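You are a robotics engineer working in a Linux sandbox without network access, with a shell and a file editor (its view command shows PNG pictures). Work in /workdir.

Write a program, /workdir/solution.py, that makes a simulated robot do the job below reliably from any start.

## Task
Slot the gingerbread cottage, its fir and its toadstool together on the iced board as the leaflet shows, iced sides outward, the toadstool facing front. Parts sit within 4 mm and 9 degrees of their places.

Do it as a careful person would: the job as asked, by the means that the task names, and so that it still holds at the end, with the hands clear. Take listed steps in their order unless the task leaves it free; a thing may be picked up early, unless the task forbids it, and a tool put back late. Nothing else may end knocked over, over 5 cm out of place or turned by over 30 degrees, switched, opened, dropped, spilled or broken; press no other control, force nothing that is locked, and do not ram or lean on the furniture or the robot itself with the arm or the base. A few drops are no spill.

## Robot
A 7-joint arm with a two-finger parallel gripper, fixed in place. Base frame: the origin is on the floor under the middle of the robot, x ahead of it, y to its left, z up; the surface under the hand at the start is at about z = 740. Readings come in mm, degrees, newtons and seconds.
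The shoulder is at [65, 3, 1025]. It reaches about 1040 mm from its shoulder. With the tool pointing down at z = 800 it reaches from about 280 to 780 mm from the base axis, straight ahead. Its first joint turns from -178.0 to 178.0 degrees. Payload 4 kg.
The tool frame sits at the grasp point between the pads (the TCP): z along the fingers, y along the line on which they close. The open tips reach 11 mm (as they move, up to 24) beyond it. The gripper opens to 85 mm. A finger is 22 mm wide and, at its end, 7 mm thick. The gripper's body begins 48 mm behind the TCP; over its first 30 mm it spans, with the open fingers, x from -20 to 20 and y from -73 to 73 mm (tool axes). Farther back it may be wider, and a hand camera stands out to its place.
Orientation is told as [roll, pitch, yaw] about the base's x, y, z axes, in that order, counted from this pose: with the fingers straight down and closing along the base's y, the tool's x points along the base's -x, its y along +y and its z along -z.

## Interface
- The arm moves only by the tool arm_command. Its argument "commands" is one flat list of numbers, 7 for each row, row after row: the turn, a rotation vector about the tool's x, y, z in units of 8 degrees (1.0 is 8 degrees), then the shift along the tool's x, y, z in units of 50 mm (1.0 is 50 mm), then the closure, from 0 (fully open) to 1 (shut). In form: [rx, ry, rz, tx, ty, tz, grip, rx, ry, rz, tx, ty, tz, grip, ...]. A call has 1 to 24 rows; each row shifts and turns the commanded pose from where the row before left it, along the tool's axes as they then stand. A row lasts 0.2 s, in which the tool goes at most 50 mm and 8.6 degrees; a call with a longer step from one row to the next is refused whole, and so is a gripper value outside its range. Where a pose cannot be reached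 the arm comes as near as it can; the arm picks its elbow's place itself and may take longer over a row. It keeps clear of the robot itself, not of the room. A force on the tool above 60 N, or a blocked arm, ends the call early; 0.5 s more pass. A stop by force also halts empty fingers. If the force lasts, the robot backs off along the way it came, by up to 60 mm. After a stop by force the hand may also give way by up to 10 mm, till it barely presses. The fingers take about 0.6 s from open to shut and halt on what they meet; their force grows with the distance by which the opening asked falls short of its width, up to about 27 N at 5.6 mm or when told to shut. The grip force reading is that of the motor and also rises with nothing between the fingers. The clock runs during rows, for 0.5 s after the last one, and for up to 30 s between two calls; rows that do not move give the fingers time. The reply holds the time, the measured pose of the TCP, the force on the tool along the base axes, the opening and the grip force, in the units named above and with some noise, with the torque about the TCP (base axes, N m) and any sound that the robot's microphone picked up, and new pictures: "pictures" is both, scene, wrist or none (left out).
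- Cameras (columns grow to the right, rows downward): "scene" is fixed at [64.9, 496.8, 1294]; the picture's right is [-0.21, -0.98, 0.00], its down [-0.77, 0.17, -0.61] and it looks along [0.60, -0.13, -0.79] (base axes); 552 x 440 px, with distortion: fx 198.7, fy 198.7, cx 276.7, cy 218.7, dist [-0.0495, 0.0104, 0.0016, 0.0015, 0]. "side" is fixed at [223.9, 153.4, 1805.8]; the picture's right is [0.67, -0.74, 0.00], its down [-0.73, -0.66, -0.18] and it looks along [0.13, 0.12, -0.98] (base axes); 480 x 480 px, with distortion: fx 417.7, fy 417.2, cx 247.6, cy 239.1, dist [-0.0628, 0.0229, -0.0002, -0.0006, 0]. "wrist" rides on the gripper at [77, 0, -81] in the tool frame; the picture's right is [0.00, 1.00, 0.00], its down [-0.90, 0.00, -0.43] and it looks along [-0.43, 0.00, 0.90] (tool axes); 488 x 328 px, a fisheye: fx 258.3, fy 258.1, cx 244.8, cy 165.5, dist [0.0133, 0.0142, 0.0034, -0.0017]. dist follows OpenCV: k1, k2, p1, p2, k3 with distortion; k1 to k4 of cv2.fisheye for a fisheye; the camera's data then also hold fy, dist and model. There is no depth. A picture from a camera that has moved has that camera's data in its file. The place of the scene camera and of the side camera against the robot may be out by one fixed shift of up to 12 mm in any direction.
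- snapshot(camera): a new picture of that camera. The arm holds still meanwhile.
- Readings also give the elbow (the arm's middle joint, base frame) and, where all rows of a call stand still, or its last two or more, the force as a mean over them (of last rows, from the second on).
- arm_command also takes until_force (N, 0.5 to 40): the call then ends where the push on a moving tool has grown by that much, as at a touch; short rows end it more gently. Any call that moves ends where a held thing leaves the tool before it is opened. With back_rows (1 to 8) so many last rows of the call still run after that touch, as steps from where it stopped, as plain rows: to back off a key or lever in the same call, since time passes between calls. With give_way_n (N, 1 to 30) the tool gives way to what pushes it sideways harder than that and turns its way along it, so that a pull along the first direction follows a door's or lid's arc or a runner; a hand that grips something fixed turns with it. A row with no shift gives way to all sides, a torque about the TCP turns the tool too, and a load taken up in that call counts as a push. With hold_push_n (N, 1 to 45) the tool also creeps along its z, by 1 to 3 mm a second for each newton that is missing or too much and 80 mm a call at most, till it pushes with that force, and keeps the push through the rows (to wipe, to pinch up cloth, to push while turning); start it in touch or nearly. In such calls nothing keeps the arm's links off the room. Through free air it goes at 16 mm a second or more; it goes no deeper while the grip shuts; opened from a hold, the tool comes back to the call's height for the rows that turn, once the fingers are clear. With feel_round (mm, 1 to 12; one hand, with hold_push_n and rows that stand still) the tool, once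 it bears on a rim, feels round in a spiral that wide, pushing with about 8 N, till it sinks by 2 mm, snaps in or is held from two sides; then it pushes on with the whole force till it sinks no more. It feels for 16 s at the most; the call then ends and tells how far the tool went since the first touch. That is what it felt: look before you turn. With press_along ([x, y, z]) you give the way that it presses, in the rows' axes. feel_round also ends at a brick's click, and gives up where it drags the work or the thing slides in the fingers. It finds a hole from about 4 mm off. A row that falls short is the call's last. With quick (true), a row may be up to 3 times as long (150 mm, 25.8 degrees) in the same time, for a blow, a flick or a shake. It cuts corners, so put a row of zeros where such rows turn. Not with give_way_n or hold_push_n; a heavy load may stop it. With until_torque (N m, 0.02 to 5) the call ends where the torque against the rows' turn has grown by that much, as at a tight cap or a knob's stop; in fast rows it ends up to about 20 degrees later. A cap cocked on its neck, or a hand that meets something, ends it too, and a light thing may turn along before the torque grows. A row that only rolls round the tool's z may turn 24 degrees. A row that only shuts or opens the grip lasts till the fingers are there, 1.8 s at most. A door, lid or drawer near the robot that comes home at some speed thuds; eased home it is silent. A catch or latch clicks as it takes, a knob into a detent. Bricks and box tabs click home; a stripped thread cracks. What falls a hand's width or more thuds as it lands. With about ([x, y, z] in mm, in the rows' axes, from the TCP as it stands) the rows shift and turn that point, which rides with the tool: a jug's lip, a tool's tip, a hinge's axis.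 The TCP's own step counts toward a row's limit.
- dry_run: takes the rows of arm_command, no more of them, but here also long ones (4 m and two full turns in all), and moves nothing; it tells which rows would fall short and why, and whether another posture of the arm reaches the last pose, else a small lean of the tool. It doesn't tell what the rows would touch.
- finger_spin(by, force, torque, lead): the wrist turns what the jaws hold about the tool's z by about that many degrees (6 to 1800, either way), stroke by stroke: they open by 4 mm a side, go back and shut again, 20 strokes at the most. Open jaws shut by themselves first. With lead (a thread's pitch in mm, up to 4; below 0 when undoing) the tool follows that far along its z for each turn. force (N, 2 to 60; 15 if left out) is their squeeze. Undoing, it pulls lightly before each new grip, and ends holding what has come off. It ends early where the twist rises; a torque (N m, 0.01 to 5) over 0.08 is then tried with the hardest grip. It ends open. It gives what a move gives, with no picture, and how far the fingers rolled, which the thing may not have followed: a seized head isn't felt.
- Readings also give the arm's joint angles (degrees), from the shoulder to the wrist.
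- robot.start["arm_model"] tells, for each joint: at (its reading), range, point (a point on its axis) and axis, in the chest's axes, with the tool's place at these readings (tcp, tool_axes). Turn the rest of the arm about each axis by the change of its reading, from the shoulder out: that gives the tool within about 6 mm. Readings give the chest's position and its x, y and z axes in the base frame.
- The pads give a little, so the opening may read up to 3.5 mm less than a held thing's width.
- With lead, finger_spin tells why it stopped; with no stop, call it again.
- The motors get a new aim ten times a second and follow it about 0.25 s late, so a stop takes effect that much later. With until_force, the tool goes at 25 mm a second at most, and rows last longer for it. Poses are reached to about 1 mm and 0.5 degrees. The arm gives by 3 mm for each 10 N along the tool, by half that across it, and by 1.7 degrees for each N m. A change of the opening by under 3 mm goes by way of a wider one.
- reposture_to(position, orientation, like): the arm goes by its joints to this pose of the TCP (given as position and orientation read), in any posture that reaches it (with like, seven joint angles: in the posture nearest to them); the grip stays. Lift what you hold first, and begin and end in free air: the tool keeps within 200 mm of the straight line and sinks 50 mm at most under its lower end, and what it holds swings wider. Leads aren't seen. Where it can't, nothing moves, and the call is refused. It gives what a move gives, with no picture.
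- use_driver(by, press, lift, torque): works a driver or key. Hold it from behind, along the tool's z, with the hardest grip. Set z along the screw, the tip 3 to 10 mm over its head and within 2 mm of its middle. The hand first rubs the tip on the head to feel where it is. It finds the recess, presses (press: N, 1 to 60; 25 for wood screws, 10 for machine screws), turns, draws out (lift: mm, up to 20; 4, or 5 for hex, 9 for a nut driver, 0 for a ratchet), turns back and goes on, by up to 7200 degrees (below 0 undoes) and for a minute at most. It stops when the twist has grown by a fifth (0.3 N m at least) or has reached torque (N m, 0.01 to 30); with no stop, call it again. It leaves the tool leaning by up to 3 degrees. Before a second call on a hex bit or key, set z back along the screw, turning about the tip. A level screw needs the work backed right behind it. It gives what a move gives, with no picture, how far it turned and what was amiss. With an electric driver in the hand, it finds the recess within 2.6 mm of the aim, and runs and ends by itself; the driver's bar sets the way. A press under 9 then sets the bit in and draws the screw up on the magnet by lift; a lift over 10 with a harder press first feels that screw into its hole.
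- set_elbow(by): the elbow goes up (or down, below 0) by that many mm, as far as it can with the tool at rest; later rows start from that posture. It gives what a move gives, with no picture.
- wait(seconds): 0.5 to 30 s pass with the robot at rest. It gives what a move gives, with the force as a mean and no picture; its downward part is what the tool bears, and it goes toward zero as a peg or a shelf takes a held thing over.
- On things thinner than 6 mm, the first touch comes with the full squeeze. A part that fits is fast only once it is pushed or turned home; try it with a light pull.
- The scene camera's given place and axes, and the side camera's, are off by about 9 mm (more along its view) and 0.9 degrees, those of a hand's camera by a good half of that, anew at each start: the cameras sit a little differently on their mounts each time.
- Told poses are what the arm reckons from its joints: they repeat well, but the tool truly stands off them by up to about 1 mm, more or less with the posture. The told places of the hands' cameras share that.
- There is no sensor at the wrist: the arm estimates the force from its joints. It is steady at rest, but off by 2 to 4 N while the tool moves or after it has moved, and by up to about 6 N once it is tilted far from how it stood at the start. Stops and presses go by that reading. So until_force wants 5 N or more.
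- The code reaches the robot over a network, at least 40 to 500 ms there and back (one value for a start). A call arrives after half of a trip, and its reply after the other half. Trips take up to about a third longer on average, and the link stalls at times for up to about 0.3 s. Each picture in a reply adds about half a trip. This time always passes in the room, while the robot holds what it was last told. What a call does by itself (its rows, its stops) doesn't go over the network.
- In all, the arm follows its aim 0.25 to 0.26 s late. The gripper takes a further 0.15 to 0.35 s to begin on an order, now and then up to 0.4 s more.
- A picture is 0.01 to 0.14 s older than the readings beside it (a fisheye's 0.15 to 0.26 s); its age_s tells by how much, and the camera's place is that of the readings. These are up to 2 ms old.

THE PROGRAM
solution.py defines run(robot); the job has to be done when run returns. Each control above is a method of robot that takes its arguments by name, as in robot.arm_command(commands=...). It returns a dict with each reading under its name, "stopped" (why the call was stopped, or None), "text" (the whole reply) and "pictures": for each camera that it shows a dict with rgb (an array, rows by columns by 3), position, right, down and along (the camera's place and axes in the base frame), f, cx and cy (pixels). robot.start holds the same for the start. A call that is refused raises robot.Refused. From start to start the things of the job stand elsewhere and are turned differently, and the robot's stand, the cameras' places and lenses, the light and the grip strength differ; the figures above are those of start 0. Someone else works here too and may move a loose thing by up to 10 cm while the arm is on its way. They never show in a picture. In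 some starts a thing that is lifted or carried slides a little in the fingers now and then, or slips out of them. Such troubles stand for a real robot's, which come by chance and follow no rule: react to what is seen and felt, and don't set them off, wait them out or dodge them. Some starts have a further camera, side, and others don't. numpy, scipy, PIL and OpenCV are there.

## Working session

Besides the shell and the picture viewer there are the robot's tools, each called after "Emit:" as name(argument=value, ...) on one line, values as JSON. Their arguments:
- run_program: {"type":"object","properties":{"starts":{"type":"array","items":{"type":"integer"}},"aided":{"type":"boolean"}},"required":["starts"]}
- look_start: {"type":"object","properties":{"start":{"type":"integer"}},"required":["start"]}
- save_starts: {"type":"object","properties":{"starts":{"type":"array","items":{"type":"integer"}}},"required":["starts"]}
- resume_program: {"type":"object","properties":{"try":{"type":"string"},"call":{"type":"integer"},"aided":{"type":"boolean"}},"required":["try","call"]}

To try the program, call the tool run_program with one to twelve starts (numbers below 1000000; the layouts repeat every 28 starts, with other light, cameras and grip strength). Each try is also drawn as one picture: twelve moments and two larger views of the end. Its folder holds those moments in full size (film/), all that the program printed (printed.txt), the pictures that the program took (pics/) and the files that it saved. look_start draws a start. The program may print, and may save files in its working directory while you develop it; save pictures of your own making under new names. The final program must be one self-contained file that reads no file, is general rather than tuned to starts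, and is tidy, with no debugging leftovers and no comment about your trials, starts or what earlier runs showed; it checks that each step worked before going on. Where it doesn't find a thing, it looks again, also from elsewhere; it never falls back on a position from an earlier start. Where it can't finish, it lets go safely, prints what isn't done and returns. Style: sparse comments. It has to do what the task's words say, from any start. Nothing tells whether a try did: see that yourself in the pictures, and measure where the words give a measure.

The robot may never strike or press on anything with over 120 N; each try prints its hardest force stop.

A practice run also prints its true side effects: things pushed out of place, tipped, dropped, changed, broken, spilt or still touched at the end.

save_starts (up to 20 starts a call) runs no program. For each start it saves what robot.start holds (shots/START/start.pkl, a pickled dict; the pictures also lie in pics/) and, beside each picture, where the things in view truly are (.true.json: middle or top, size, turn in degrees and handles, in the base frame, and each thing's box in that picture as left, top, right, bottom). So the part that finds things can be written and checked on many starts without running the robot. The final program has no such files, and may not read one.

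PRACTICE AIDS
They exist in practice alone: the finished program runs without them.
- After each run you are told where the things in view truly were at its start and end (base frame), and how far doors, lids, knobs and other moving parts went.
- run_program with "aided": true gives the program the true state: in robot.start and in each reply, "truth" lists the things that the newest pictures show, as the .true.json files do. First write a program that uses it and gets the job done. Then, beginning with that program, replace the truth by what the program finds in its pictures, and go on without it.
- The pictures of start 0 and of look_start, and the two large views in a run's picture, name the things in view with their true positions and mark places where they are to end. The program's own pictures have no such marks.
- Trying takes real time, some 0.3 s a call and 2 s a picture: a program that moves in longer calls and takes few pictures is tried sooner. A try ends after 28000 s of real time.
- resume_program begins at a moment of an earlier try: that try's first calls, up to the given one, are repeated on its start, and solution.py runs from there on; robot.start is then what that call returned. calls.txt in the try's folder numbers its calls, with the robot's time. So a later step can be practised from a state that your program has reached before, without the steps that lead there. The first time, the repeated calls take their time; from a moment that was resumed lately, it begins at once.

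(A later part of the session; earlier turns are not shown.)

```bash
cd /workdir && wc -l src/*.py && cat src/p7_task.py
```

```text
   70 src/p1_geom.py
  149 src/p2_arm.py
  147 src/p3_shapes.py
  201 src/p4_view.py
  156 src/p5_find.py
  287 src/p6_scene.py
  349 src/p7_task.py
 1359 total
# ---------------------------------------------------------------- building

# Places in the board's frame: the slots for the fir and the toadstool lie toward +x, the front is -y.
COTTAGE = frame(x=-45)
PLACES = {
    WALL: [COTTAGE @ frame(yaw=yaw) @ frame(y=-40, z=-10) @ UPRIGHT for yaw in (-90, 90)],
    GABLE: [COTTAGE @ frame(yaw=yaw) @ frame(y=-40) @ UPRIGHT for yaw in (0, 180)],
    ROOF: [COTTAGE @ frame(yaw=yaw) @ frame(33.2, 0, 75.7, pitch=40) for yaw in (0, 180)],
    WAFER: [COTTAGE @ frame(z=107, yaw=90)],
    SHORT_FIR: [frame(85, 35, -10) @ UPRIGHT],
    POINTED_FIR: [frame(85, 35, 0, yaw=90) @ UPRIGHT],
    TOADSTOOL: [frame(85, -50, -10) @ UPRIGHT],
}
# How far above its place a part meets the slot that takes it.
ENTRY = {WALL: 10, GABLE: 30, ROOF: 8, WAFER: 3, SHORT_FIR: 10, POINTED_FIR: 33, TOADSTOOL: 10}
# Heights on a standing part at which the pads may take it, best first.
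PINCH = {WALL: (59,), GABLE: (77, 84), SHORT_FIR: (49, 59), POINTED_FIR: (78,), TOADSTOOL: (42,)}
# From a standing part's place to a flat spot on the board beside it.
ASIDE = {WALL: frame(0, 10, -25), GABLE: frame(0, 0, 32), SHORT_FIR: frame(0, 10, 25),
         POINTED_FIR: frame(-48, 0, 22), TOADSTOOL: frame(0, 10, -25)}
WIDTH = {ROOF: 16.0, WAFER: 12.0}


def half_turns(shape):
    """The turns that leave a part looking the same."""
    turn = frame(yaw=180) if shape in (ROOF, WAFER) else frame(pitch=180) if shape.colour == "fir" else None
    return [np.eye(4)] + ([] if turn is None else [turn])


def grips(shape):
    """Ways to hold a part: a cost, and the tool's pose in the part's frame."""
    for yaw, tilt in itertools.product(range(0, 360, 30 if shape is ROOF else 180), range(-40, 41, 10)):
        sine, cosine, aside = abs(np.sin(np.radians(tilt))), np.cos(np.radians(tilt)), 0
        if shape is ROOF:
            aside = np.clip(tilt / 3.5, -6, 6)
            spots = [(abs(tilt) / 10 + 2 * (yaw % 180 > 0), frame(*Panel.GUMDROP), (6.2 - (11 - abs(aside)) * sine) / cosine)]
        elif shape is WAFER:
            spots = [(abs(x) / 10 + abs(tilt) + 3 * abs(roll), frame(x, roll=roll), 4.3 - 11 * sine - abs(roll) / 4)
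                     for x in range(-30, 31, 15) for roll in (-6, 0, 6) if abs(tilt) <= 20]
        else:
            spots = [(rank, frame(y=y) @ inv(UPRIGHT), 11 - 11 * sine * (shape is POINTED_FIR))
                     for rank, y in enumerate(PINCH[shape]) if abs(tilt) <= 30]
        for cost, spot, bite in spots:
            yield (cost + (tilt / 15) ** 2, spot @ frame(yaw=yaw) @ DOWN @ frame(pitch=tilt)
                   @ frame(aside, 0, bite - fingertip(WIDTH.get(shape, 7))))


class Builder:
    def __init__(self, robot):
        self.arm = Arm(robot)
        self.scene = Scene(self.arm)
        self.placed = []
        self.origin = self.goal = self.reference = None
        self.pad_offset = 0.0

    def effort(self, tool, opening, things, rise):
        strain = max(self.arm.strain(pose) for pose in (tool, raised(tool, rise)))
        gap = self.scene.clearance(tool, opening, things)
        return strain + (angle(tool[:3, 2], -UP) / 20) ** 2 + max(0, 8 - gap) / 2 + 15 * max(0, 1 - gap)

    def plan(self, part, goal):
        """The cost of the easiest grip, that grip, and how the part is turned for it.

        A part in a far slot has to lean toward the robot to be within reach.
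        """
        shape, others = part.shape, [t for t in self.scene.things if t is not part]
        opening = WIDTH.get(shape, 7) + 13
        leans = (0, -2, 2, -4, 4, -5, 5, -6, 6, -7, 7, -7.5, 7.5) if shape in PINCH else (0,)
        best = np.inf, None, None
        for cost, grip in sorted(grips(shape), key=lambda option: option[0]):
            for lean, turn in itertools.product(leans, half_turns(shape)):
                total = cost + 3 * abs(lean)
                if total < best[0]:
                    total += self.effort(part.pose @ frame(roll=lean) @ grip, opening, others, 8)
                if total < best[0]:
                    total += self.effort(goal @ turn @ grip, opening, others, ENTRY[shape] + 12)
                if total < best[0]:
                    best = total, turn @ grip, frame(roll=lean) @ turn
        return best

    def squeeze(self, part, pose, grip):
        """Takes hold of the part at this pose. The fingers shut in one stroke and lightly, or it would break."""
        arm, scene = self.arm, self.scene
        width, opening = WIDTH.get(part.shape, 7.0), arm.opening
        offset = to_twist(inv(pose) @ arm.pose @ inv(grip))
        for more in (0, 0, 0.05, 0.05, 0.1, 0.1, 0.15, 0.2):
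            arm.set_opening(width - (2.2 if part.shape is ROOF else 0.6) - more)
            force = arm.state["grip_force"]
            arm.move(arm.aim)
            print('      squeeze', arm.opening, arm.width, force, arm.state['grip_force'])  # DEV
            if force + arm.state["grip_force"] > 3.3 and abs(arm.width - width) < 1.6:
                break
            arm.set_opening(opening)
        else:
            raise Trouble(f"the fingers got no hold of the {part.shape.name}")
        unguided = [1, 1, 0, 0, 0, 1] if part.shape in PINCH else [1, 0, 1, 0, 1, part.shape is ROOF]
        scene.held, scene.grip, part.base = part, from_twist(offset * unguided) @ grip, None
        self.reference = scene.look()

    def pick(self, part, goal):
        """Takes the part up with a grip that suits the goal."""
        arm, scene = self.arm, self.scene
        views = scene.examine(part)
        cost, grip, turn = self.plan(part, goal)
        print('   plan', round(cost, 1), 'pick', self.arm.polar(part.pose @ turn @ grip).round(), 'put', self.arm.polar(goal @ grip).round())  # DEV
        if cost > 300:
            raise Trouble(f"the fingers cannot get at the {part.shape.name}")
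        above = frame(z=-45 if part.shape in PINCH else -30)
        arm.opening = WIDTH.get(part.shape, 7.0) + 13 + 1.5 * part.shape.high[1] * abs(turn[2, 1])
        scene.go(part.pose @ turn @ grip @ above)
        view = scene.look()
        if not (scene.refit(part, [view], 0.25) and scene.refit(part, views + [view], 0.4)):
            raise Trouble(f"the {part.shape.name} has moved")
        pose = part.pose @ turn
        tool = pose @ grip
        self.origin, self.goal = Thing(part.shape, pose, part.base), goal
        arm.settle(arm.within_reach(tool @ above), apply(inv(grip), part.shape.samples[0]), 0.6)
        if not arm.move(tool @ frame(z=-20), tool, tool, step=10, until_force=8):
            raise Trouble(f"the {part.shape.name} is out of reach")
        self.squeeze(part, pose, grip @ frame(y=-self.pad_offset))
        out = pose[:3, 1] if part.shape in PINCH else UP
        arm.move(frame(*14 * out) @ tool, step=4)
        arm.move(arm.within_reach(frame(*60 * out) @ tool), step=20)

    def has_slid(self, view, share):
        """Whether less than this share of the edges across a standing part have stayed since the last look."""
        scene, before, self.reference = self.scene, self.reference, view
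        if scene.held.shape not in PINCH:
            return False
        earlier = copy.copy(view)
        earlier.rgb = before.rgb
        before, after = (Edges(scene.held, each, scene.things, 6) for each in (earlier, view))
        offsets, weights = before.peaks(np.zeros(len(before.local)), 1.5)
        again, found = after.peaks(offsets, 1.0)
        weights = weights ** 2 * (abs(before.local[:, 2]) < 3) * (abs(offsets) < 2.5) + 1e-6
        stayed = np.average((abs(again - offsets) < 1.5) & (found > 0.15), weights=weights)
        print('      stayed %.2f' % stayed, 'SLID' * int(stayed < share))  # DEV
        return stayed < share

    def gauge(self, view, along=0.3):
        """Measures how the held part sits in the fingers. A wall also shows where the middle between the pads is."""
        scene, part = self.scene, self.scene.held
        pads = scene.grip @ frame(z=14)
        spreads = ([[along, 0.4 * (part.shape is WALL), 0.2, 0, 0.1, 0]] if part.shape in PINCH
                   else [[1.5, 0.5, 1, 3, 5, 5], [8, 1, 6, 8, 18, 18]])
        for spread in spreads:
            trial = Thing(part.shape, part.pose)
            match = fit(trial, [view], [t for t in scene.things if t is not part], spread, pads)
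            print('      gauge', round(match, 2), to_twist(inv(part.pose @ pads) @ trial.pose @ pads), self.arm.width, self.arm.state['grip_force'])  # DEV
            if match > SURE:
                scene.grip, part.pose = inv(trial.pose) @ view.tool, trial.pose
                if part.shape is WALL:
                    self.pad_offset = inv(scene.grip)[1, 3]
                return

    def regrip(self, spot):
        """Stands the held part on the board, lets it settle between the loosened fingers and takes it anew."""
        arm, scene = self.arm, self.scene
        print('   REGRIP')  # DEV
        start, tool = arm.aim, raised(spot, 0.5) @ scene.grip
        arm.move(raised(tool, 20), step=20)
        arm.move(tool, tool, step=3)
        arm.set_opening(14)
        part, scene.held = scene.held, None
        part.pose = spot
        self.squeeze(part, spot, scene.grip)
        self.gauge(self.reference, 10)
        arm.move(start, step=15)

    def hover(self, place):
        """Brings the held part near its place and measures it and the board."""
        scene, shape = self.scene, self.scene.held.shape
        slid = self.reference is None
        for _ in range(8):
            goal = scene.board.pose @ place
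            beside = goal @ ASIDE.get(shape, np.eye(4))
            scene.go(raised(beside, ENTRY[shape] + 45 + goal[2, 3] - beside[2, 3]) @ scene.grip)
            view = scene.look()
            slid = slid or self.has_slid(view, 0.4)
            if not scene.refit_base(scene.board, [view]):
                scene.find_again(scene.board)
            elif slid:
                self.regrip(scene.board.pose @ place @ ASIDE[shape])
                slid = False
            else:
                self.gauge(view)
                return
        raise Trouble(f"the {shape.name} cannot be lined up with the board")

    def lower(self, pose, step, free_force):
        """Lowers the held part; False if it meets something, which bends the arm or shifts it in the light grip."""
        arm = self.arm
        arm.move(pose, pose, pose, step=step)
        resistance = arm.pose[2, 3] - pose[2, 3] + 0.35 * (arm.state["ft_force"][2] - free_force)
        print('      resistance %.1f' % resistance, to_twist(inv(pose @ frame(z=60)) @ arm.pose @ frame(z=60))[:3])  # DEV
        return self.scene.held.shape not in PINCH or (resistance < 1.9 and not self.has_slid(self.scene.look(), 0.5))

    def put(self, place):
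        """Sets the held part into its place on the board and lets go."""
        arm, scene, part = self.arm, self.scene, self.scene.held
        entry, standing = ENTRY[part.shape], part.shape in PINCH
        foot = part.shape.samples[0][part.shape.samples[0][:, 1] < 1]
        # The rim of a slot is crossed early in one long step, as every step lands a little differently.
        stages = ((entry - 6, 8), (0.7, 3)) if standing else ((0.5, 2),)
        for along, across in ((0, 0), (0, 0), (0, 0), (0, 0.4), (0, -0.4), (0.8, 0), (-0.8, 0)):
            self.hover(place)
            seat = scene.board.pose @ place @ scene.grip
            arm.move(arm.within_reach(raised(seat, entry + 45)), *[raised(seat, entry + 6)] * 3, step=12)
            self.reference = scene.look()
            scene.refit_base(scene.board, [self.reference], 1.5, 0.7)
            nudge = frame(along, 0, across) if standing else frame(x=-0.8 * (part.shape is ROOF))
            seat = scene.board.pose @ place @ nudge @ scene.grip
            arm.settle(raised(seat, entry + 1.3), apply(inv(scene.grip), foot), 0.18 if standing else 0.5)
            free_force = arm.state["ft_force"][2]
            if all(self.lower(raised(seat, height), step, free_force) for height, step in stages):
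                self.let_go()
                part.pose, part.base = scene.board.pose @ place, scene.board
                return
            print('   BLOCKED')  # DEV
            self.reference = None
            arm.move(raised(seat, entry + 6), arm.within_reach(raised(seat, entry + 45)), step=12)
        raise Trouble(f"the {part.shape.name} does not go into its place")

    def set_down(self, pose, base=None):
        """Sets the held part down on the table or back into its rack."""
        arm, scene, part = self.arm, self.scene, self.scene.held
        tool = pose @ scene.grip
        scene.go(raised(tool, 50))
        arm.settle(arm.within_reach(raised(tool, 14)), apply(inv(scene.grip), part.shape.samples[0]), 0.4)
        arm.move(raised(tool, 0.5), raised(tool, 0.5), step=2)
        self.let_go()
        part.base = base

    def let_go(self):
        arm, scene = self.arm, self.scene
        part, scene.held = scene.held, None
        part.pose = arm.pose @ inv(scene.grip)
        arm.set_opening(WIDTH.get(part.shape, 7) + 11)
        self.withdraw()

    def withdraw(self):
        self.arm.move(self.arm.within_reach(self.arm.aim @ frame(z=-50)), step=15)
        self.arm.opening = 85.0

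    def recover(self):
        """Gets the hand empty and clear after something went wrong."""
        arm, scene, part = self.arm, self.scene, self.scene.held
        if part and arm.state["grip_force"] > 0.8:
            arm.move(arm.within_reach(raised(arm.aim, 40)), step=12)
            self.set_down(self.origin.pose, self.origin.base)
        elif part:
            self.let_go()
            scene.find_again(part, [self.origin.pose, self.goal])
        else:
            self.withdraw()

    def persist(self, step, *arguments):
        """Repeats a step till it works."""
        for _ in range(8):
            try:
                return step(*arguments)
            except Trouble as trouble:
                print('   TROUBLE', trouble)  # DEV
                reason = trouble
            for _ in range(3):
                with contextlib.suppress(Trouble):
                    self.recover()
                    break
        raise reason

    def move_aside(self, part):
        """Takes a part that lies on the board to a free spot on the table."""
        scene = self.scene
        print('==', 'aside', 'call', _R.n)  # DEV
        goal = min((raised(spot, TABLE + part.shape.high[2]) for spot in scene.free_spots(part.shape)),
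                   key=lambda goal: self.plan(part, goal)[0] + norm(goal[:3, 3] - part.middle) / 100)
        self.pick(part, goal)
        self.set_down(goal)
        scene.examine(part)

    def misfit(self, part, place):
        """How far a part is from a place, as a share of what is allowed."""
        goal = self.scene.board.pose @ place
        shift = norm(part.middle - apply(goal, part.shape.middle))
        if part.shape is WAFER:
            turn = min(angle(part.pose[:3, 0], side * goal[:3, 0]) for side in (-1, 1))
        else:
            turn = min(norm(to_twist(inv(goal @ half) @ part.pose)[3:]) for half in half_turns(part.shape))
        print('   RESULT', part.shape.name, np.array([shift, turn]), to_twist(inv(goal) @ part.pose))  # DEV
        return max(shift / 4, turn / 9)

    def fit_part(self, part, place):
        print('==', part.shape.name, 'call', _R.n)  # DEV
        self.pick(part, self.scene.board.pose @ place)
        self.put(place)
        self.scene.examine(part)
        if self.misfit(part, place) > 0.75:
            raise Trouble(f"the {part.shape.name} does not sit in its place")
        self.placed.append(part)

    def inspect(self, jobs):
        """Looks the whole work over and takes the parts that have left their places off the list of those done."""
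        scene = self.scene
        print('==', 'inspect', 'call', _R.n)  # DEV
        views = scene.look_round(scene.board.middle + 50 * UP, 280, 61)
        if not scene.refit_base(scene.board, views):
            scene.find_again(scene.board)
        for part, place in jobs:
            if not scene.refit(part, views, 0.5) or self.misfit(part, place) > 0.75:
                part.pose = scene.board.pose @ place
                scene.examine(part)
                if self.misfit(part, place) > 0.9 and part in self.placed:
                    self.placed.remove(part)

    def build(self):
        scene, jobs = self.scene, []
        scene.survey()
        for part in scene.things:
            if part.shape in WIDTH and BOARD.flat_distance(apply(inv(scene.board.pose), part.points)).min() < -3:
                self.persist(self.move_aside, part)
        for shape, places in PLACES.items():
            parts = sorted((t for t in scene.things if t.shape is shape), key=lambda t: norm(t.middle[:2]))
            order = min(itertools.permutations(places), key=lambda order: sum(
                self.plan(part, scene.board.pose @ place)[0] for part, place in zip(parts, order)))
            for part, place in zip(parts, order):
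                self.persist(self.fit_part, part, place)
                jobs.append((part, place))
        self.persist(self.inspect, jobs)
        for part, place in jobs:
            if part not in self.placed and part.shape in (ROOF, WAFER, POINTED_FIR, TOADSTOOL):
                self.persist(self.fit_part, part, place)

    def stand_back(self):
        """Leaves the hand empty and well above the work."""
        if self.scene.held:
            self.recover()
        self.arm.move(self.arm.within_reach(raised(self.arm.aim, max(0, TABLE + 300 - self.arm.aim[2, 3]))))


def run(robot):
    builder = Builder(robot)
    for step in (builder.build, builder.stand_back):
        try:
            step()
        except (Trouble, robot.Refused) as trouble:
            print(f"Stopped: {trouble}")
    missing = [shape.name for shape, places in PLACES.items()
               for _ in places[sum(part.shape is shape for part in builder.placed):]]
    print(f"Not in place: {', '.join(missing)}." if missing else "All parts are in place.")
```

```bash
cd /workdir && cat src/p1_geom.py src/p2_arm.py && cat build.sh && cat dev/ed.py && cat dev/e_peck.py
```

```text
"""Slots the gingerbread cottage, its fir and its toadstool together on the iced board.

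Lengths are in mm, angles in degrees, and poses are 4 x 4 matrices in the base frame.
"""
import contextlib
import copy
import functools
import itertools

import cv2
import numpy as np
from numpy.linalg import inv, norm
from scipy import ndimage
from scipy.optimize import least_squares
from scipy.spatial.transform import Rotation


class Trouble(Exception):
    """A step did not work out."""


# ---------------------------------------------------------------- poses

def frame(x=0.0, y=0.0, z=0.0, roll=0.0, pitch=0.0, yaw=0.0):
    pose = np.eye(4)
    pose[:3, :3] = Rotation.from_euler("xyz", [roll, pitch, yaw], degrees=True).as_matrix()
    pose[:3, 3] = x, y, z
    return pose


def from_twist(twist):
    pose = np.eye(4)
    pose[:3, :3] = cv2.Rodrigues(np.radians(np.asarray(twist[3:6], float)))[0]
    pose[:3, 3] = twist[:3]
    return pose


def to_twist(pose):
    return np.r_[pose[:3, 3], Rotation.from_matrix(pose[:3, :3]).as_rotvec(degrees=True)]


def apply(pose, points):
    return np.asarray(points, float) @ pose[:3, :3].T + pose[:3, 3]


def raised(pose, by):
    return frame(z=by) @ pose


def unit(vectors):
    return vectors / (norm(vectors, axis=-1, keepdims=True) + 1e-12)


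def heading(vector):
    return np.degrees(np.arctan2(vector[1], vector[0]))


def angle(a, b):
    return np.degrees(np.arctan2(norm(np.cross(a, b)), np.dot(a, b)))


def wrap(degrees):
    return (degrees + 180) % 360 - 180


UP = np.array([0.0, 0.0, 1.0])
DOWN = frame(pitch=180)
UPRIGHT = frame(roll=90)


# ---------------------------------------------------------------- arm

class Arm:
    """Moves the tool to absolute poses and keeps track of the commanded pose."""

    def __init__(self, robot):
        self.robot = robot
        self.state = robot.start
        self.aim, self.evidence = self.pose, np.zeros((6, 6))
        self.opening = 85.0
        self.random = np.random.default_rng(0)
        model = robot.start["arm_model"]
        points = np.array(model["point"])
        self.shoulder = np.array(robot.start["chest position"]) + [*points[0, :2], points[1, 2]]
        self.upper = norm(points[3] - points[1])
        self.fore = norm(points[5] - points[3])
        self.hand = norm(model["tcp"] - points[5])
        self.reach = self.upper + self.fore - 5

    @property
    def pose(self):
        return frame(*self.state["position"], *self.state["orientation"]) @ DOWN

    @property
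    def width(self):
        return self.state["gripper_width"]

    def wrist(self, pose):
        return pose[:3, 3] - self.hand * pose[:3, 2] - self.shoulder

    def posture(self, pose):
        """Shoulder-to-wrist span, wrist bend and hand twist with the elbow up."""
        wrist = self.wrist(pose)
        span = norm(wrist)
        cosine = (self.fore ** 2 + span ** 2 - self.upper ** 2) / (2 * self.fore * span)
        rise = np.arcsin(wrist[2] / span) - np.arccos(np.clip(cosine, -1, 1))
        forearm = pose[:3, :3].T @ np.r_[np.cos(rise) * unit(wrist[:2]), np.sin(rise)]
        return span, angle(forearm, UP), heading(forearm)

    def strain(self, pose):
        """Near 0 for an easy pose, over 100 for one beyond the joints."""
        span, bend, twist = self.posture(pose)
        twist = max(abs(twist), abs(self.polar(pose)[3]))
        beyond = np.maximum([span - self.reach, 256 - span, bend - 112, twist - 165], 0)
        near = np.maximum([(span - 700) / 30, (300 - span) / 30, (20 - bend) / 8, (twist - 110) / 30], 0)
        return 100 * beyond.any() + 5 * beyond.sum() + near @ near

    def polar(self, pose):
        offset = pose[:3, 3] - self.shoulder
        tilt = unit(np.cross(-UP, pose[:3, 2])) * angle(-UP, pose[:3, 2])
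        level = from_twist(np.r_[0, 0, 0, -tilt]) @ pose
        bearing = heading(offset)
        tilt = frame(yaw=-bearing)[:3, :3] @ tilt
        return np.r_[bearing, norm(offset[:2]), pose[2, 3], wrap(heading(level[:3, 0]) - bearing), tilt[:2]]

    def from_polar(self, bearing, radius, z, twist, tilt_x=0.0, tilt_y=0.0):
        return (frame(*self.shoulder[:2], yaw=bearing) @ from_twist([radius, 0, z, tilt_x, tilt_y, 0])
                @ frame(yaw=twist + 180) @ DOWN)

    def within_reach(self, pose):
        wrist = self.wrist(pose)
        radius = norm(wrist[:2])
        least, most = np.sqrt(np.maximum(np.array([256, self.reach]) ** 2 - wrist[2] ** 2, 150 ** 2))
        outward = unit(wrist[:2])
        pose = frame(*outward * (np.clip(radius, least, most) - radius)) @ pose
        for _ in range(30):
            if self.posture(pose)[1] < 113:
                break
            pose = frame(*outward * -3) @ pose
        return pose

    def move(self, *poses, step=45.0, turn=8.0, **options):
        """Goes through the poses in straight lines; False if the arm fell short."""
        rows, last = [], self.aim
        for pose in poses:
            start, twist = last, to_twist(inv(last) @ pose)
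            count = int(max(1, np.ceil(norm(twist[:3]) / step), np.ceil(norm(twist[3:]) / turn)))
            for i in range(1, count + 1):
                following = start @ from_twist(twist * i / count)
                change = to_twist(inv(last) @ following)
                rows.append(([*change[3:] / 8, *change[:3] / 50, 1 - self.opening / 85], following))
                last = following
        for first in range(0, len(rows), 24):
            batch = rows[first:first + 24]
            self.state = self.robot.arm_command(commands=[float(v) for row, _ in batch for v in row], **options)
            self.aim = batch[-1][1]
            miss = to_twist(inv(self.aim) @ self.pose)
            if self.state["stopped"]:
                self.track(0)
                raise Trouble(self.state["stopped"])
            if "now the measured" in self.state["text"] or norm(miss[:3]) > 6 or norm(miss[3:]) > 3:
                self.track(0)
                return False
        self.track(0.95)
        return True

    def track(self, memory):
        """The commanded pose is not told, so it is estimated from where the moves end."""
        miss = np.r_[self.pose[:3, 3] - self.aim[:3, 3], to_twist(self.pose @ inv(self.aim))[3:]]
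        rates = np.eye(6)
        rates[:3, 3:] = np.cross(np.radians(np.eye(3)), self.aim[:3, 3]).T
        pull = rates.T * [1, 1, 1, 3, 3, 3]
        self.evidence = memory * self.evidence + pull @ rates
        self.aim = from_twist(np.linalg.solve(self.evidence, pull @ miss)) @ self.aim if memory else self.pose

    def route(self, goal, height):
        """Up to the height, round the base with the hand's twist unwound, and down."""
        def column(pose):
            rise = max(0.0, height - pose[2, 3])
            return [self.within_reach(raised(pose, z)) for z in np.linspace(0, rise, int(np.ceil(rise / 40)) + 1)]

        up, down = column(self.aim), column(goal)[::-1]
        a, b = self.polar(up[-1]), self.polar(down[0])
        change = b - a
        length = norm([np.radians(change[0]) * max(a[1], b[1]), change[1], change[2]])
        count = int(np.ceil(max(1, length / 42, norm([change[0] + change[3], change[4], change[5]]) / 7.5)))
        across = [self.within_reach(self.from_polar(*(a + change * i / count))) for i in range(1, count)]
        return up[1:] + across + down[:-1] + [goal]

    def settle(self, goal, points, tolerance):
        """Comes at the goal anew until the points, given in the tool frame, land where they should."""
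        for attempt in range(30):
            miss = apply(inv(goal) @ self.pose, points) - points
            if norm(miss * [0.5, 1, 0.25], axis=1).max() < tolerance * 1.07 ** attempt:
                break
            sway = self.random.choice([-1, 1], 6) * self.random.uniform(0.6, 1.4, 6)
            aside = self.within_reach(raised(goal, 7) @ from_twist(sway))
            self.move(aside, aside, goal, goal, goal)
        print('      settle', attempt, miss[abs(miss).argmax(0),[0,1,2]])  # DEV

    def set_opening(self, opening):
        self.opening = float(opening)
        return self.move(self.aim, self.aim)

    def straighten(self, height):
        """Goes to a pose in free air with the elbow straight up."""
        self.move(raised(self.aim, max(0, height - self.aim[2, 3])))
        for bearing, radius in itertools.product((60, 30, 0), (480, 560)):
            pose = self.from_polar(bearing, radius, height, 90)
            orientation = Rotation.from_matrix((pose @ inv(DOWN))[:3, :3]).as_euler("xyz", degrees=True)
            try:
                self.state = self.robot.reposture_to(position=pose[:3, 3].tolist(), orientation=orientation.tolist(),
                                                     like=[bearing, 20, 0, 90, 0, 70, 90])
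            except self.robot.Refused:
                continue
            self.track(0)
            return


#!/bin/bash
cd /workdir; cat src/p*.py "$@" dev/wrap.py > solution.py; python -m pyflakes solution.py 2>/dev/null; python -c "import ast;ast.parse(open('/workdir/solution.py').read())"
def sub(f,a,b):
    s=open(f).read(); assert s.count(a)==1,(f,a,s.count(a)); open(f,'w').write(s.replace(a,b))
def between(f,a,b,new):
    s=open(f).read(); i=s.index(a); j=s.index(b,i) if b else len(s); open(f,'w').write(s[:i]+new+s[j:])
G,A,S,V,F,C,T=['/workdir/src/'+n+'.py' for n in 'p1_geom p2_arm p3_shapes p4_view p5_find p6_scene p7_task'.split()]


def _put(self, place):
    arm, scene, part = self.arm, self.scene, self.scene.held
    entry = ENTRY[part.shape]
    foot = part.shape.samples[0][part.shape.samples[0][:, 1] < 1]
    for mode in ('slow', 'two', 'zig.7', 'zig1.1'):
        self.hover(place)
        seat = scene.board.pose @ place @ scene.grip
        arm.move(arm.within_reach(raised(seat, entry + 45)), *[raised(seat, entry + 6)] * 3, step=12)
        self.reference = scene.look()
        scene.refit_base(scene.board, [self.reference], 1.5, 0.7)
        res = []
        for across in (0, .3, -.3, .6, -.6, 0, .3, -.3, .6, -.6, .9, -.9, 1.2, -1.2):
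            seat = scene.board.pose @ place @ scene.grip @ frame(y=across)
            arm.settle(raised(seat, entry + 1.5), apply(inv(scene.grip), foot), 0.2)
            f = arm.state['ft_force'][2]
            end = raised(seat, entry - 2)
            if mode == 'slow': arm.move(end, end, end, step=0.4)
            elif mode == 'two': arm.move(end, end, end, step=2)
            else:
                a = float(mode[3:])
                arm.move(*[raised(seat, entry + h) @ frame(y=a * [0, 1, 0, -1][i % 4]) for i, h in enumerate(np.linspace(1, -2, 21))], end, end)
            res.append((across, arm.pose[2, 3] - end[2, 3] + 0.35 * (arm.state['ft_force'][2] - f)))
            arm.move(raised(seat, entry + 6), step=3)
        print('MODE', part.shape.name, mode, ' '.join('%.1f:%s%.1f' % (a, '*' * int(s > 1.1), s) for a, s in sorted(res)), 'grip', arm.state['grip_force'])
        self.reference = None
        arm.move(arm.within_reach(raised(seat, entry + 45)), step=12)
    self.hover(place)
    self.set_down(self.origin.pose, self.origin.base)


def run(robot):
    b = Builder(robot); b.scene.survey()
    for shape in (WALL, SHORT_FIR):
        part = min((t for t in b.scene.things if t.shape is shape), key=lambda t: norm(t.middle[:2]))
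        b.pick(part, b.scene.board.pose @ PLACES[shape][0])
        _put(b, PLACES[shape][0])
```

```bash
cd /workdir && cat src/p3_shapes.py src/p4_view.py
```

```text
# ---------------------------------------------------------------- shapes

def mirrored(half):
    half = np.array(half, float)
    return np.vstack([half, half[::-1][half[::-1, 0] > 0] * [-1, 1]])


def rectangle(length, width, x=0.0, y=0.0):
    return mirrored([(length / 2, -width / 2), (length / 2, width / 2)]) + [x, y]


class Plate:
    """An anticlockwise outline in x and y, drawn out along z. Its iced side is +z."""

    def __init__(self, name, outline, z=(-3.5, 3.5), holes=(), colour="baked"):
        self.name, self.outline, self.holes, self.colour = name, outline, holes, colour
        self.low, self.high = np.r_[outline.min(0), z[0]], np.r_[outline.max(0), z[1]]
        self.middle = (self.low + self.high) / 2
        solid = np.zeros((4 * np.ptp(outline, axis=0)[::-1]).astype(int) + 161, np.uint8)
        cv2.fillPoly(solid, [np.round(4 * (p - self.low[:2]) + 80).astype(np.int32) for p in (outline, *holes)], 1)
        self.field = (ndimage.distance_transform_edt(1 - solid) - ndimage.distance_transform_edt(solid)) / 4
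        self.samples = self.sample_edges(max(2.0, norm(self.high - self.low) / 60))

    def sample_edges(self, spacing):
        """Per point: place, direction, and normal and extent of both faces that meet there."""
        rows, depth = [], self.high[2] - self.low[2]
        for polygon in (self.outline, *(hole[::-1] for hole in self.holes)):
            corners = np.c_[polygon, np.zeros(len(polygon))]
            for before, a, b in zip(np.roll(corners, 1, 0), corners, np.roll(corners, -1, 0)):
                out, out_before = unit(np.cross(b - a, UP)), unit(np.cross(a - before, UP))
                count = max(1, round(norm(b - a) / spacing))
                for t, (z, side) in itertools.product((np.arange(count) + 0.5) / count,
                                                      ((self.high[2], 1), (self.low[2], -1))):
                    rows.append((a + t * (b - a) + z * UP, unit(b - a), out, side * UP, -side * depth * UP, -25 * out))
                for t in np.linspace(0.25, 0.75, max(4, round(depth / spacing / 2))):
                    rows.append((a + (self.low[2] + t * depth) * UP, UP, out, out_before, b - a, before - a))
        return np.array(rows).transpose(1, 0, 2)

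    def edges(self, eye):
        """Points, directions and outward signs of the edges that stand out as seen from the eye."""
        points, along, first, second, first_extent, second_extent = self.samples
        sight = eye - points
        across = unit(np.cross(along, sight))
        faces = [(normal * sight).sum(1) > 0 for normal in (first, second)]
        extents = [(extent * across).sum(1) / norm(sight, axis=1) for extent in (first_extent, second_extent)]
        outline = faces[0] ^ faces[1]
        crease = faces[0] & faces[1] & (np.minimum(*np.abs(extents)) > 0.011) & ((first * second).sum(1) < 0.95)
        keep, outward = outline | crease, -np.sign(extents[0] + extents[1]) * outline
        if self.colour == "white":
            keep, outward = second[:, 2] > 0.5, -np.sign(extents[1])
        return points[keep], along[keep], outward[keep]

    def flat_distance(self, points):
        """Distance outside the outline, negative within it."""
        index = np.round(4 * (points[..., :2] - self.low[:2]) + 80).astype(int)
        inner = np.clip(index, 0, np.array(self.field.shape[::-1]) - 1)
        return self.field[inner[..., 1], inner[..., 0]] + norm(index - inner, axis=-1) / 4

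    def distance(self, points):
        gaps = np.stack([self.flat_distance(points), abs(points[..., 2] - self.middle[2]) - self.high[2] + self.middle[2]])
        return np.minimum(gaps.max(0), 0) + norm(np.maximum(gaps, 0), axis=0)

    def hides(self, points, eye):
        ray = unit(eye - points) + 1e-9
        ends = (np.stack([self.low + 0.3, self.high - 0.3])[:, None] - points) / ray
        enter, leave = np.maximum(ends.min(0).max(1), 0.5), ends.max(0).min(1)
        hit = enter < leave
        depths = np.linspace(enter[hit], leave[hit], 24)
        hit[hit] = (self.flat_distance(points[hit] + depths[..., None] * ray[hit]) < -0.55).any(0)
        return hit


class Roll(Plate):
    """A cylinder along x."""

    def edges(self, eye):
        half, radius = self.high[:2]
        axis = np.array([1.0, 0, 0])
        facing = unit(eye * [0, 1, 1])
        side = np.cross(axis, facing)
        rows = [(x * axis + s * radius * side, axis, s) for x in np.linspace(3 - half, half - 3, 30) for s in (-1, 1)]
        for s, a in itertools.product((-1, 1), np.linspace(-0.6, 0.6, 7)):
            rim = facing * (1 if s * eye[0] < half else -1)
            point = s * half * axis + radius * (np.cos(a) * rim + np.sin(a) * side)
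            along = np.cos(a) * side - np.sin(a) * rim
            rows.append((point, along, np.sign(s * np.cross(along, eye - point)[0])))
        return [np.array(column) for column in zip(*rows)]


class Panel(Plate):
    """A plate with a gumdrop on the middle of its iced side."""
    GUMDROP = np.array([0, 0, 11.5])

    def distance(self, points):
        return np.minimum(super().distance(points), norm(points - self.GUMDROP, axis=-1) - 8)


def rack(name, width):
    slots = [(x + dx, y) for x in (75, 25) for dx, y in ((4.1, 20), (4.1, 10), (-4.1, 10), (-4.1, 20))]
    return Plate(name, mirrored([(93, 0), (93, 20), *slots]), (-width / 2, width / 2), colour="wood")


WALL = Plate("wall", mirrored([(60, 0), (60, 57.5), (56, 70), (45.3, 70), (44.4, 67), (44.4, 39.3), (35.6, 39.3),
                               (35.6, 67), (34.7, 70)]))
GABLE = Plate("gable", mirrored([(35.6, 0), (35.6, 32), (44.4, 32), (44.4, 0), (57.5, 0), (57.5, 30), (62.7, 39.6),
                                 (72.2, 50.5), (67.1, 54), (60.8, 47.9), (0, 99)]))
SHORT_FIR = Plate("short fir", mirrored([(13, 0), (13, 22.4), (34, 22.4), (16, 47), (27.4, 46.4), (11.4, 74),
                                         (5.2, 74), (4.4, 70), (4.4, 43)]), (-3.9, 3.9), colour="fir")
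POINTED_FIR = Plate("pointed fir", mirrored([(4.4, 36), (4.4, 0), (13, 0), (13, 12.2), (34, 12.2), (16, 37), (27.5, 36.5),
                                             (10.6, 59.3), (20.4, 58.6), (2, 90)]), (-3.9, 3.9), colour="fir")
TOADSTOOL = Plate("toadstool", mirrored([(13, 0), (13, 34.7), *[(26 * np.cos(a), 34.7 + 23.5 * np.sin(a))
                                                                for a in np.radians(np.arange(0, 90, 12))]]))
ROOF = Panel("roof panel", rectangle(78, 124))
WAFER = Roll("wafer roll", rectangle(120, 12), (-6, 6), colour="wafer")
BOARD = Plate("board", rectangle(260, 170), (-16, 0), colour="white",
              holes=[rectangle(8.2, 122, -85, 0), rectangle(8.2, 122, -5, 0),
                     rectangle(28, 8.2, 85, 35), rectangle(28, 8.2, 85, -50)])
LEAFLET = Plate("leaflet", rectangle(420, 297, 0, 148.5), (-2, 0), colour="paper")
LONG_RACK, SHORT_RACK = rack("long rack", 100), rack("short rack", 70)

TABLE = 740.0
RACK_SLOTS = [frame(x, 10, pitch=-90) for x in (-75, -25, 25, 75)]
RACKED = {LONG_RACK: (WALL, WALL, GABLE, GABLE), SHORT_RACK: (None, TOADSTOOL, SHORT_FIR, POINTED_FIR)}


class Thing:
    """A shape at a pose. Its base is the rack or the board that it stands in, if any."""

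    def __init__(self, shape, pose, base=None):
        self.shape, self.pose, self.base = shape, pose, base

    @property
    def middle(self):
        return apply(self.pose, self.shape.middle)

    @property
    def points(self):
        return apply(self.pose, self.shape.samples[0])

    def hides(self, points, eye):
        back = inv(self.pose)
        return self.shape.hides(apply(back, points), apply(back, eye))

    def distance(self, points):
        return self.shape.distance(apply(inv(self.pose), points))


# ---------------------------------------------------------------- pictures

CAMERA = frame(77, 0, -81, pitch=-25.6)
PICTURE = CAMERA @ frame(yaw=90)


def fingertip(opening):
    """How far the tips reach beyond the grasp point."""
    return np.sqrt(57.15 ** 2 - (opening / 2 - 4.9) ** 2) - 32.7


def finger_blocks(opening):
    """Corners of convex blocks round the fingers and their links, in the tool frame."""
    y, z = opening / 2, fingertip(opening)
    blocks = [[(11, y, z), (11, y + 7, z), (11, y, z - 38), (11, y + 9, z - 38)],
              [(8, y + 7, z - 1), (9, y + 13, z - 4), (9, y + 15, z - 38), (9, y + 7, z - 38)],
              [(14, y + 2, z - 38), (14, y + 15, z - 34), (15, y + 31, z - 45), (15, y + 33, z - 56), (14, y + 2, z - 56)],
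              [(19, y + 1, z - 43), (19, y + 8, z - 38), (19, y + 15, z - 43), (19, 21, -75), (19, 5, -75)],
              [(12, y + 20, z - 50), (12, y + 33, z - 50), (12, 68, -70), (12, 68, -90), (12, 5, -90)],
              [(25, 0, -66), (25, 40, -66), (38, 40, -95), (38, 0, -95)]]
    return [np.array([(sx * bx, sy * by, bz) for bx, by, bz in block for sx in (-1, 1)])
            for block in blocks for sy in (-1, 1)]


def sample(image, pixels, border=0.0, how=cv2.INTER_LINEAR):
    flat = pixels.reshape(-1, 2).astype(np.float32)
    padded = np.zeros((len(flat) // 1024 + 1, 1024, 2), np.float32)
    padded.reshape(-1, 2)[:len(flat)] = flat
    values = cv2.remap(image, padded, None, how, borderValue=border)
    return values.reshape(-1, *image.shape[2:])[:len(flat)].reshape(*pixels.shape[:-1], *image.shape[2:])


class View:
    """A picture of the wrist camera. All views share `mount`, which corrects its told place, and the colour `cast`."""

    def __init__(self, picture, tool, opening, mount, cast):
        self.rgb, self.tool, self.opening, self.mount, self.cast = picture["rgb"], tool, opening, mount, cast
        self.labels = None
        self.focal = np.array([picture["f"], picture["fy"]])
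        self.centre = np.array([picture["cx"], picture["cy"]])
        self.lens = np.r_[picture["dist"][::-1], 1]
        self.mask_fingers()

    @property
    def pose(self):
        return self.tool @ PICTURE @ from_twist(self.mount)

    def mask_fingers(self):
        hidden = np.zeros(self.rgb.shape[:2], np.uint8)
        for block in finger_blocks(self.opening):
            pixels = self.project(apply(self.tool, np.linspace(block[:, None], block, 4).reshape(-1, 3)))
            cv2.fillConvexPoly(hidden, cv2.convexHull(np.round(pixels).astype(np.int32)), 1)
        margin = 7 if self.mount.any() else 31
        self.clear = 1 - cv2.dilate(hidden, np.ones((margin, margin), np.uint8))
        self.clear[:2] = self.clear[-2:] = self.clear[:, :2] = self.clear[:, -2:] = 0

    def project(self, points):
        local = apply(inv(self.pose), points)
        radius = norm(local[..., :2], axis=-1) + 1e-9
        theta = np.arctan2(radius, local[..., 2])
        scale = theta * np.polyval(self.lens, np.minimum(theta, 1.4) ** 2) / radius
        return local[..., :2] * scale[..., None] * self.focal + self.centre

    def shows(self, pixels):
        return sample(self.clear, pixels, how=cv2.INTER_NEAREST) > 0


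# ---------------------------------------------------------------- fitting edges

class Edges:
    """A thing's visible edges in one view, with the picture's contrast across them."""
    STEP = 0.5

    def __init__(self, thing, view, others, reach):
        self.view, eye = view, view.pose[:3, 3]
        local, along, outward = thing.shape.edges(apply(inv(thing.pose), eye))
        points = apply(thing.pose, local)
        pixels = view.project(points)
        tangent = view.project(apply(thing.pose, local + 0.5 * along)) - pixels
        keep = view.shows(pixels) & (norm(tangent, axis=1) * norm(points - eye, axis=1) > 0.04 * view.focal[0])
        for other in [thing] + [o for o in others if o is not thing]:
            keep[keep] = ~other.hides(points[keep], eye)
        self.local, self.pixels, self.outward, tangent = local[keep], pixels[keep], outward[keep], unit(tangent[keep])
        self.normal = tangent[:, ::-1] * [-1, 1]
        count = int(reach / self.STEP) + 3
        self.offsets = self.STEP * np.arange(-count, count + 1)
        line = self.pixels[:, None] + self.offsets[:, None] * self.normal[:, None]
        image = view.rgb.astype(np.float32)
        colours = sum(sample(image, line + t * tangent[:, None], how=cv2.INTER_CUBIC) for t in (-1, 0, 1)) / 3
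        slope = ndimage.gaussian_filter1d(colours, 1.0, axis=1, order=1, mode="nearest") / self.STEP
        if thing.shape.colour == "white":
            self.contrast = np.maximum(-slope[..., 2] * self.outward[:, None], 0)
        else:
            self.contrast = np.sqrt(slope.mean(2) ** 2 + 3 * slope.var(2))
        self.contrast *= view.shows(line)

    def shift(self, pose):
        """How far the edges lie across themselves, in pixels, with the thing at this pose."""
        return ((self.view.project(apply(pose, self.local)) - self.pixels) * self.normal).sum(1)

    def peaks(self, expected, spread):
        """Offset and weight of the likeliest edge of the picture near each expected offset."""
        left, mid, right = self.contrast[:, :-2], self.contrast[:, 1:-1], self.contrast[:, 2:]
        near = np.exp(-0.5 * ((self.offsets[1:-1] - expected[:, None]) / spread) ** 2)
        merit = (mid >= left) * (mid > right) * (left * right > 0) * mid * near
        pick = np.arange(len(merit)), merit.argmax(1)
        left, mid, right = left[pick], mid[pick], right[pick]
        offset = np.clip((right - left) / (4 * mid - 2 * left - 2 * right + 1e-6), -0.5, 0.5)
        return self.offsets[1:-1][pick[1]] + self.STEP * offset, (merit[pick] > 0.5) * mid ** 2 / (mid ** 2 + 36)


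def moved(pose, twist, pivot):
    return pose @ pivot @ from_twist(twist) @ inv(pivot)


def snap_to_edges(thing, views, others, spread, pivot):
    """Tries many poses within the spread and takes the one with most contrast along the edges."""
    size = norm(thing.shape.high - thing.shape.low) / 2
    nearest = min(norm(thing.middle - view.pose[:3, 3]) for view in views)
    reach = min(45, (norm(spread[:3]) + np.radians(norm(spread[3:])) * size) * views[0].focal[0] / nearest)
    edges = [Edges(thing, view, others, reach) for view in views]
    rates = np.vstack([np.stack([e.shift(moved(thing.pose, 0.1 * d, pivot)) * 10 for d in np.diag(spread)], 1)
                       for e in edges]) / Edges.STEP
    if len(rates) < 8:
        return
    skip = len(rates) // 500 + 1
    rates, contrast = rates[::skip], np.vstack([e.contrast for e in edges])[::skip]
    contrast = contrast / (contrast + 12)
    contrast -= ndimage.gaussian_filter1d(contrast, 8, axis=1)
    rows, centre = np.arange(len(rates)), contrast.shape[1] // 2
    random = np.random.default_rng(0)
    trials = np.vstack([np.zeros(6), random.uniform(-1, 1, (3000, 6))])
    for blur, jitter in ((2.5, 0.12), (1.5, 0.05), (0.7, 0.02), (0.3, 0)):
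        index = np.clip(np.round(trials @ rates.T).astype(int) + centre, 0, 2 * centre)
        merit = ndimage.gaussian_filter1d(contrast, blur, axis=1)[rows, index].mean(1)
        best = trials[np.argsort(0.004 * (trials ** 2) @ (spread > 0) - merit)[:20]]
        trials = np.vstack([best, np.repeat(best, 30, 0) + random.normal(0, jitter, (600, 6))])
    thing.pose = moved(thing.pose, best[0] * spread, pivot)


def fit(thing, views, others, spread, pivot=None, search=True):
    """Moves the thing onto its edges in the views, by a twist of about `spread` round the pivot.

    Returns the share of its visible edges that the pictures bear out.
    """
    spread = np.array(spread, float)
    pivot = np.eye(4) if pivot is None else pivot
    start = thing.pose
    if search:
        snap_to_edges(thing, views, others, spread, pivot)
    edges = [e for e in (Edges(thing, view, others, 6) for view in views) if len(e.local)]
    if sum(len(e.local) for e in edges) < 12:
        return 0.0
    scale = np.r_[spread, 0.15]
    state = np.r_[to_twist(inv(start @ pivot) @ thing.pose @ pivot), 0] / np.maximum(scale, 1e-6) * (scale > 0)

    def shifts(x):
        pose = moved(start, (x * scale)[:6], pivot)
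        return [e.shift(pose) + x[6] * scale[6] * e.outward for e in edges]

    for tolerance in (2.0, 1.5, 1.0, 0.7, 0.5, 0.5):
        expected = shifts(state)
        found, weight = np.hstack([e.peaks(s, tolerance + 0.5) for e, s in zip(edges, expected)])
        expected = np.concatenate(expected)
        rates = np.stack([np.concatenate(shifts(state + 0.01 * d)) - expected for d in np.eye(7)], 1) * 100
        miss = found - expected
        pull = rates.T * weight / (1 + (miss / tolerance) ** 2) ** 2
        state = state + np.linalg.solve(pull @ rates + np.eye(7), pull @ miss - state)
    thing.pose = moved(start, (state * scale)[:6], pivot)
    return float(np.mean((abs(miss) < 0.9) * np.minimum(1, 2 * weight)))


def calibrate(board, views, others, mount):
    """Finds the camera's true mounting, and the board's pose, from the board's edges. False if they disagree."""
    start = board.pose
    state = np.r_[mount, np.zeros(5)]
    scale = np.array([5, 5, 5, 0.6, 0.6, 0.6, 10, 10, 3, 5, 0.2])

    def put(x):
        mount[:] = x[:6]
        board.pose = start @ frame(*x[6:9], yaw=x[9])

    marks = []
    for view in views:
        single = Thing(BOARD, start)
        if fit(single, [view], others, [16, 16, 10, 0.7, 0.7, 4]) > 0.5:
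            edges = Edges(single, view, others, 3)
            marks.append((edges, *edges.peaks(np.zeros(len(edges.local)), 1.0)))

    def misses(x):
        put(x)
        return np.concatenate([(e.shift(board.pose) + x[10] * e.outward - found) * weight
                               for e, found, weight in marks] + [0.3 * x / scale])

    if len(marks) < 4:
        return False
    state = least_squares(misses, state, loss="soft_l1", f_scale=0.3, x_scale=scale).x
    print('calibrate', len(marks), state, np.mean(abs(misses(state)) < 0.6))  # DEV
    return np.mean(abs(misses(state)) < 0.6) > 0.88
```

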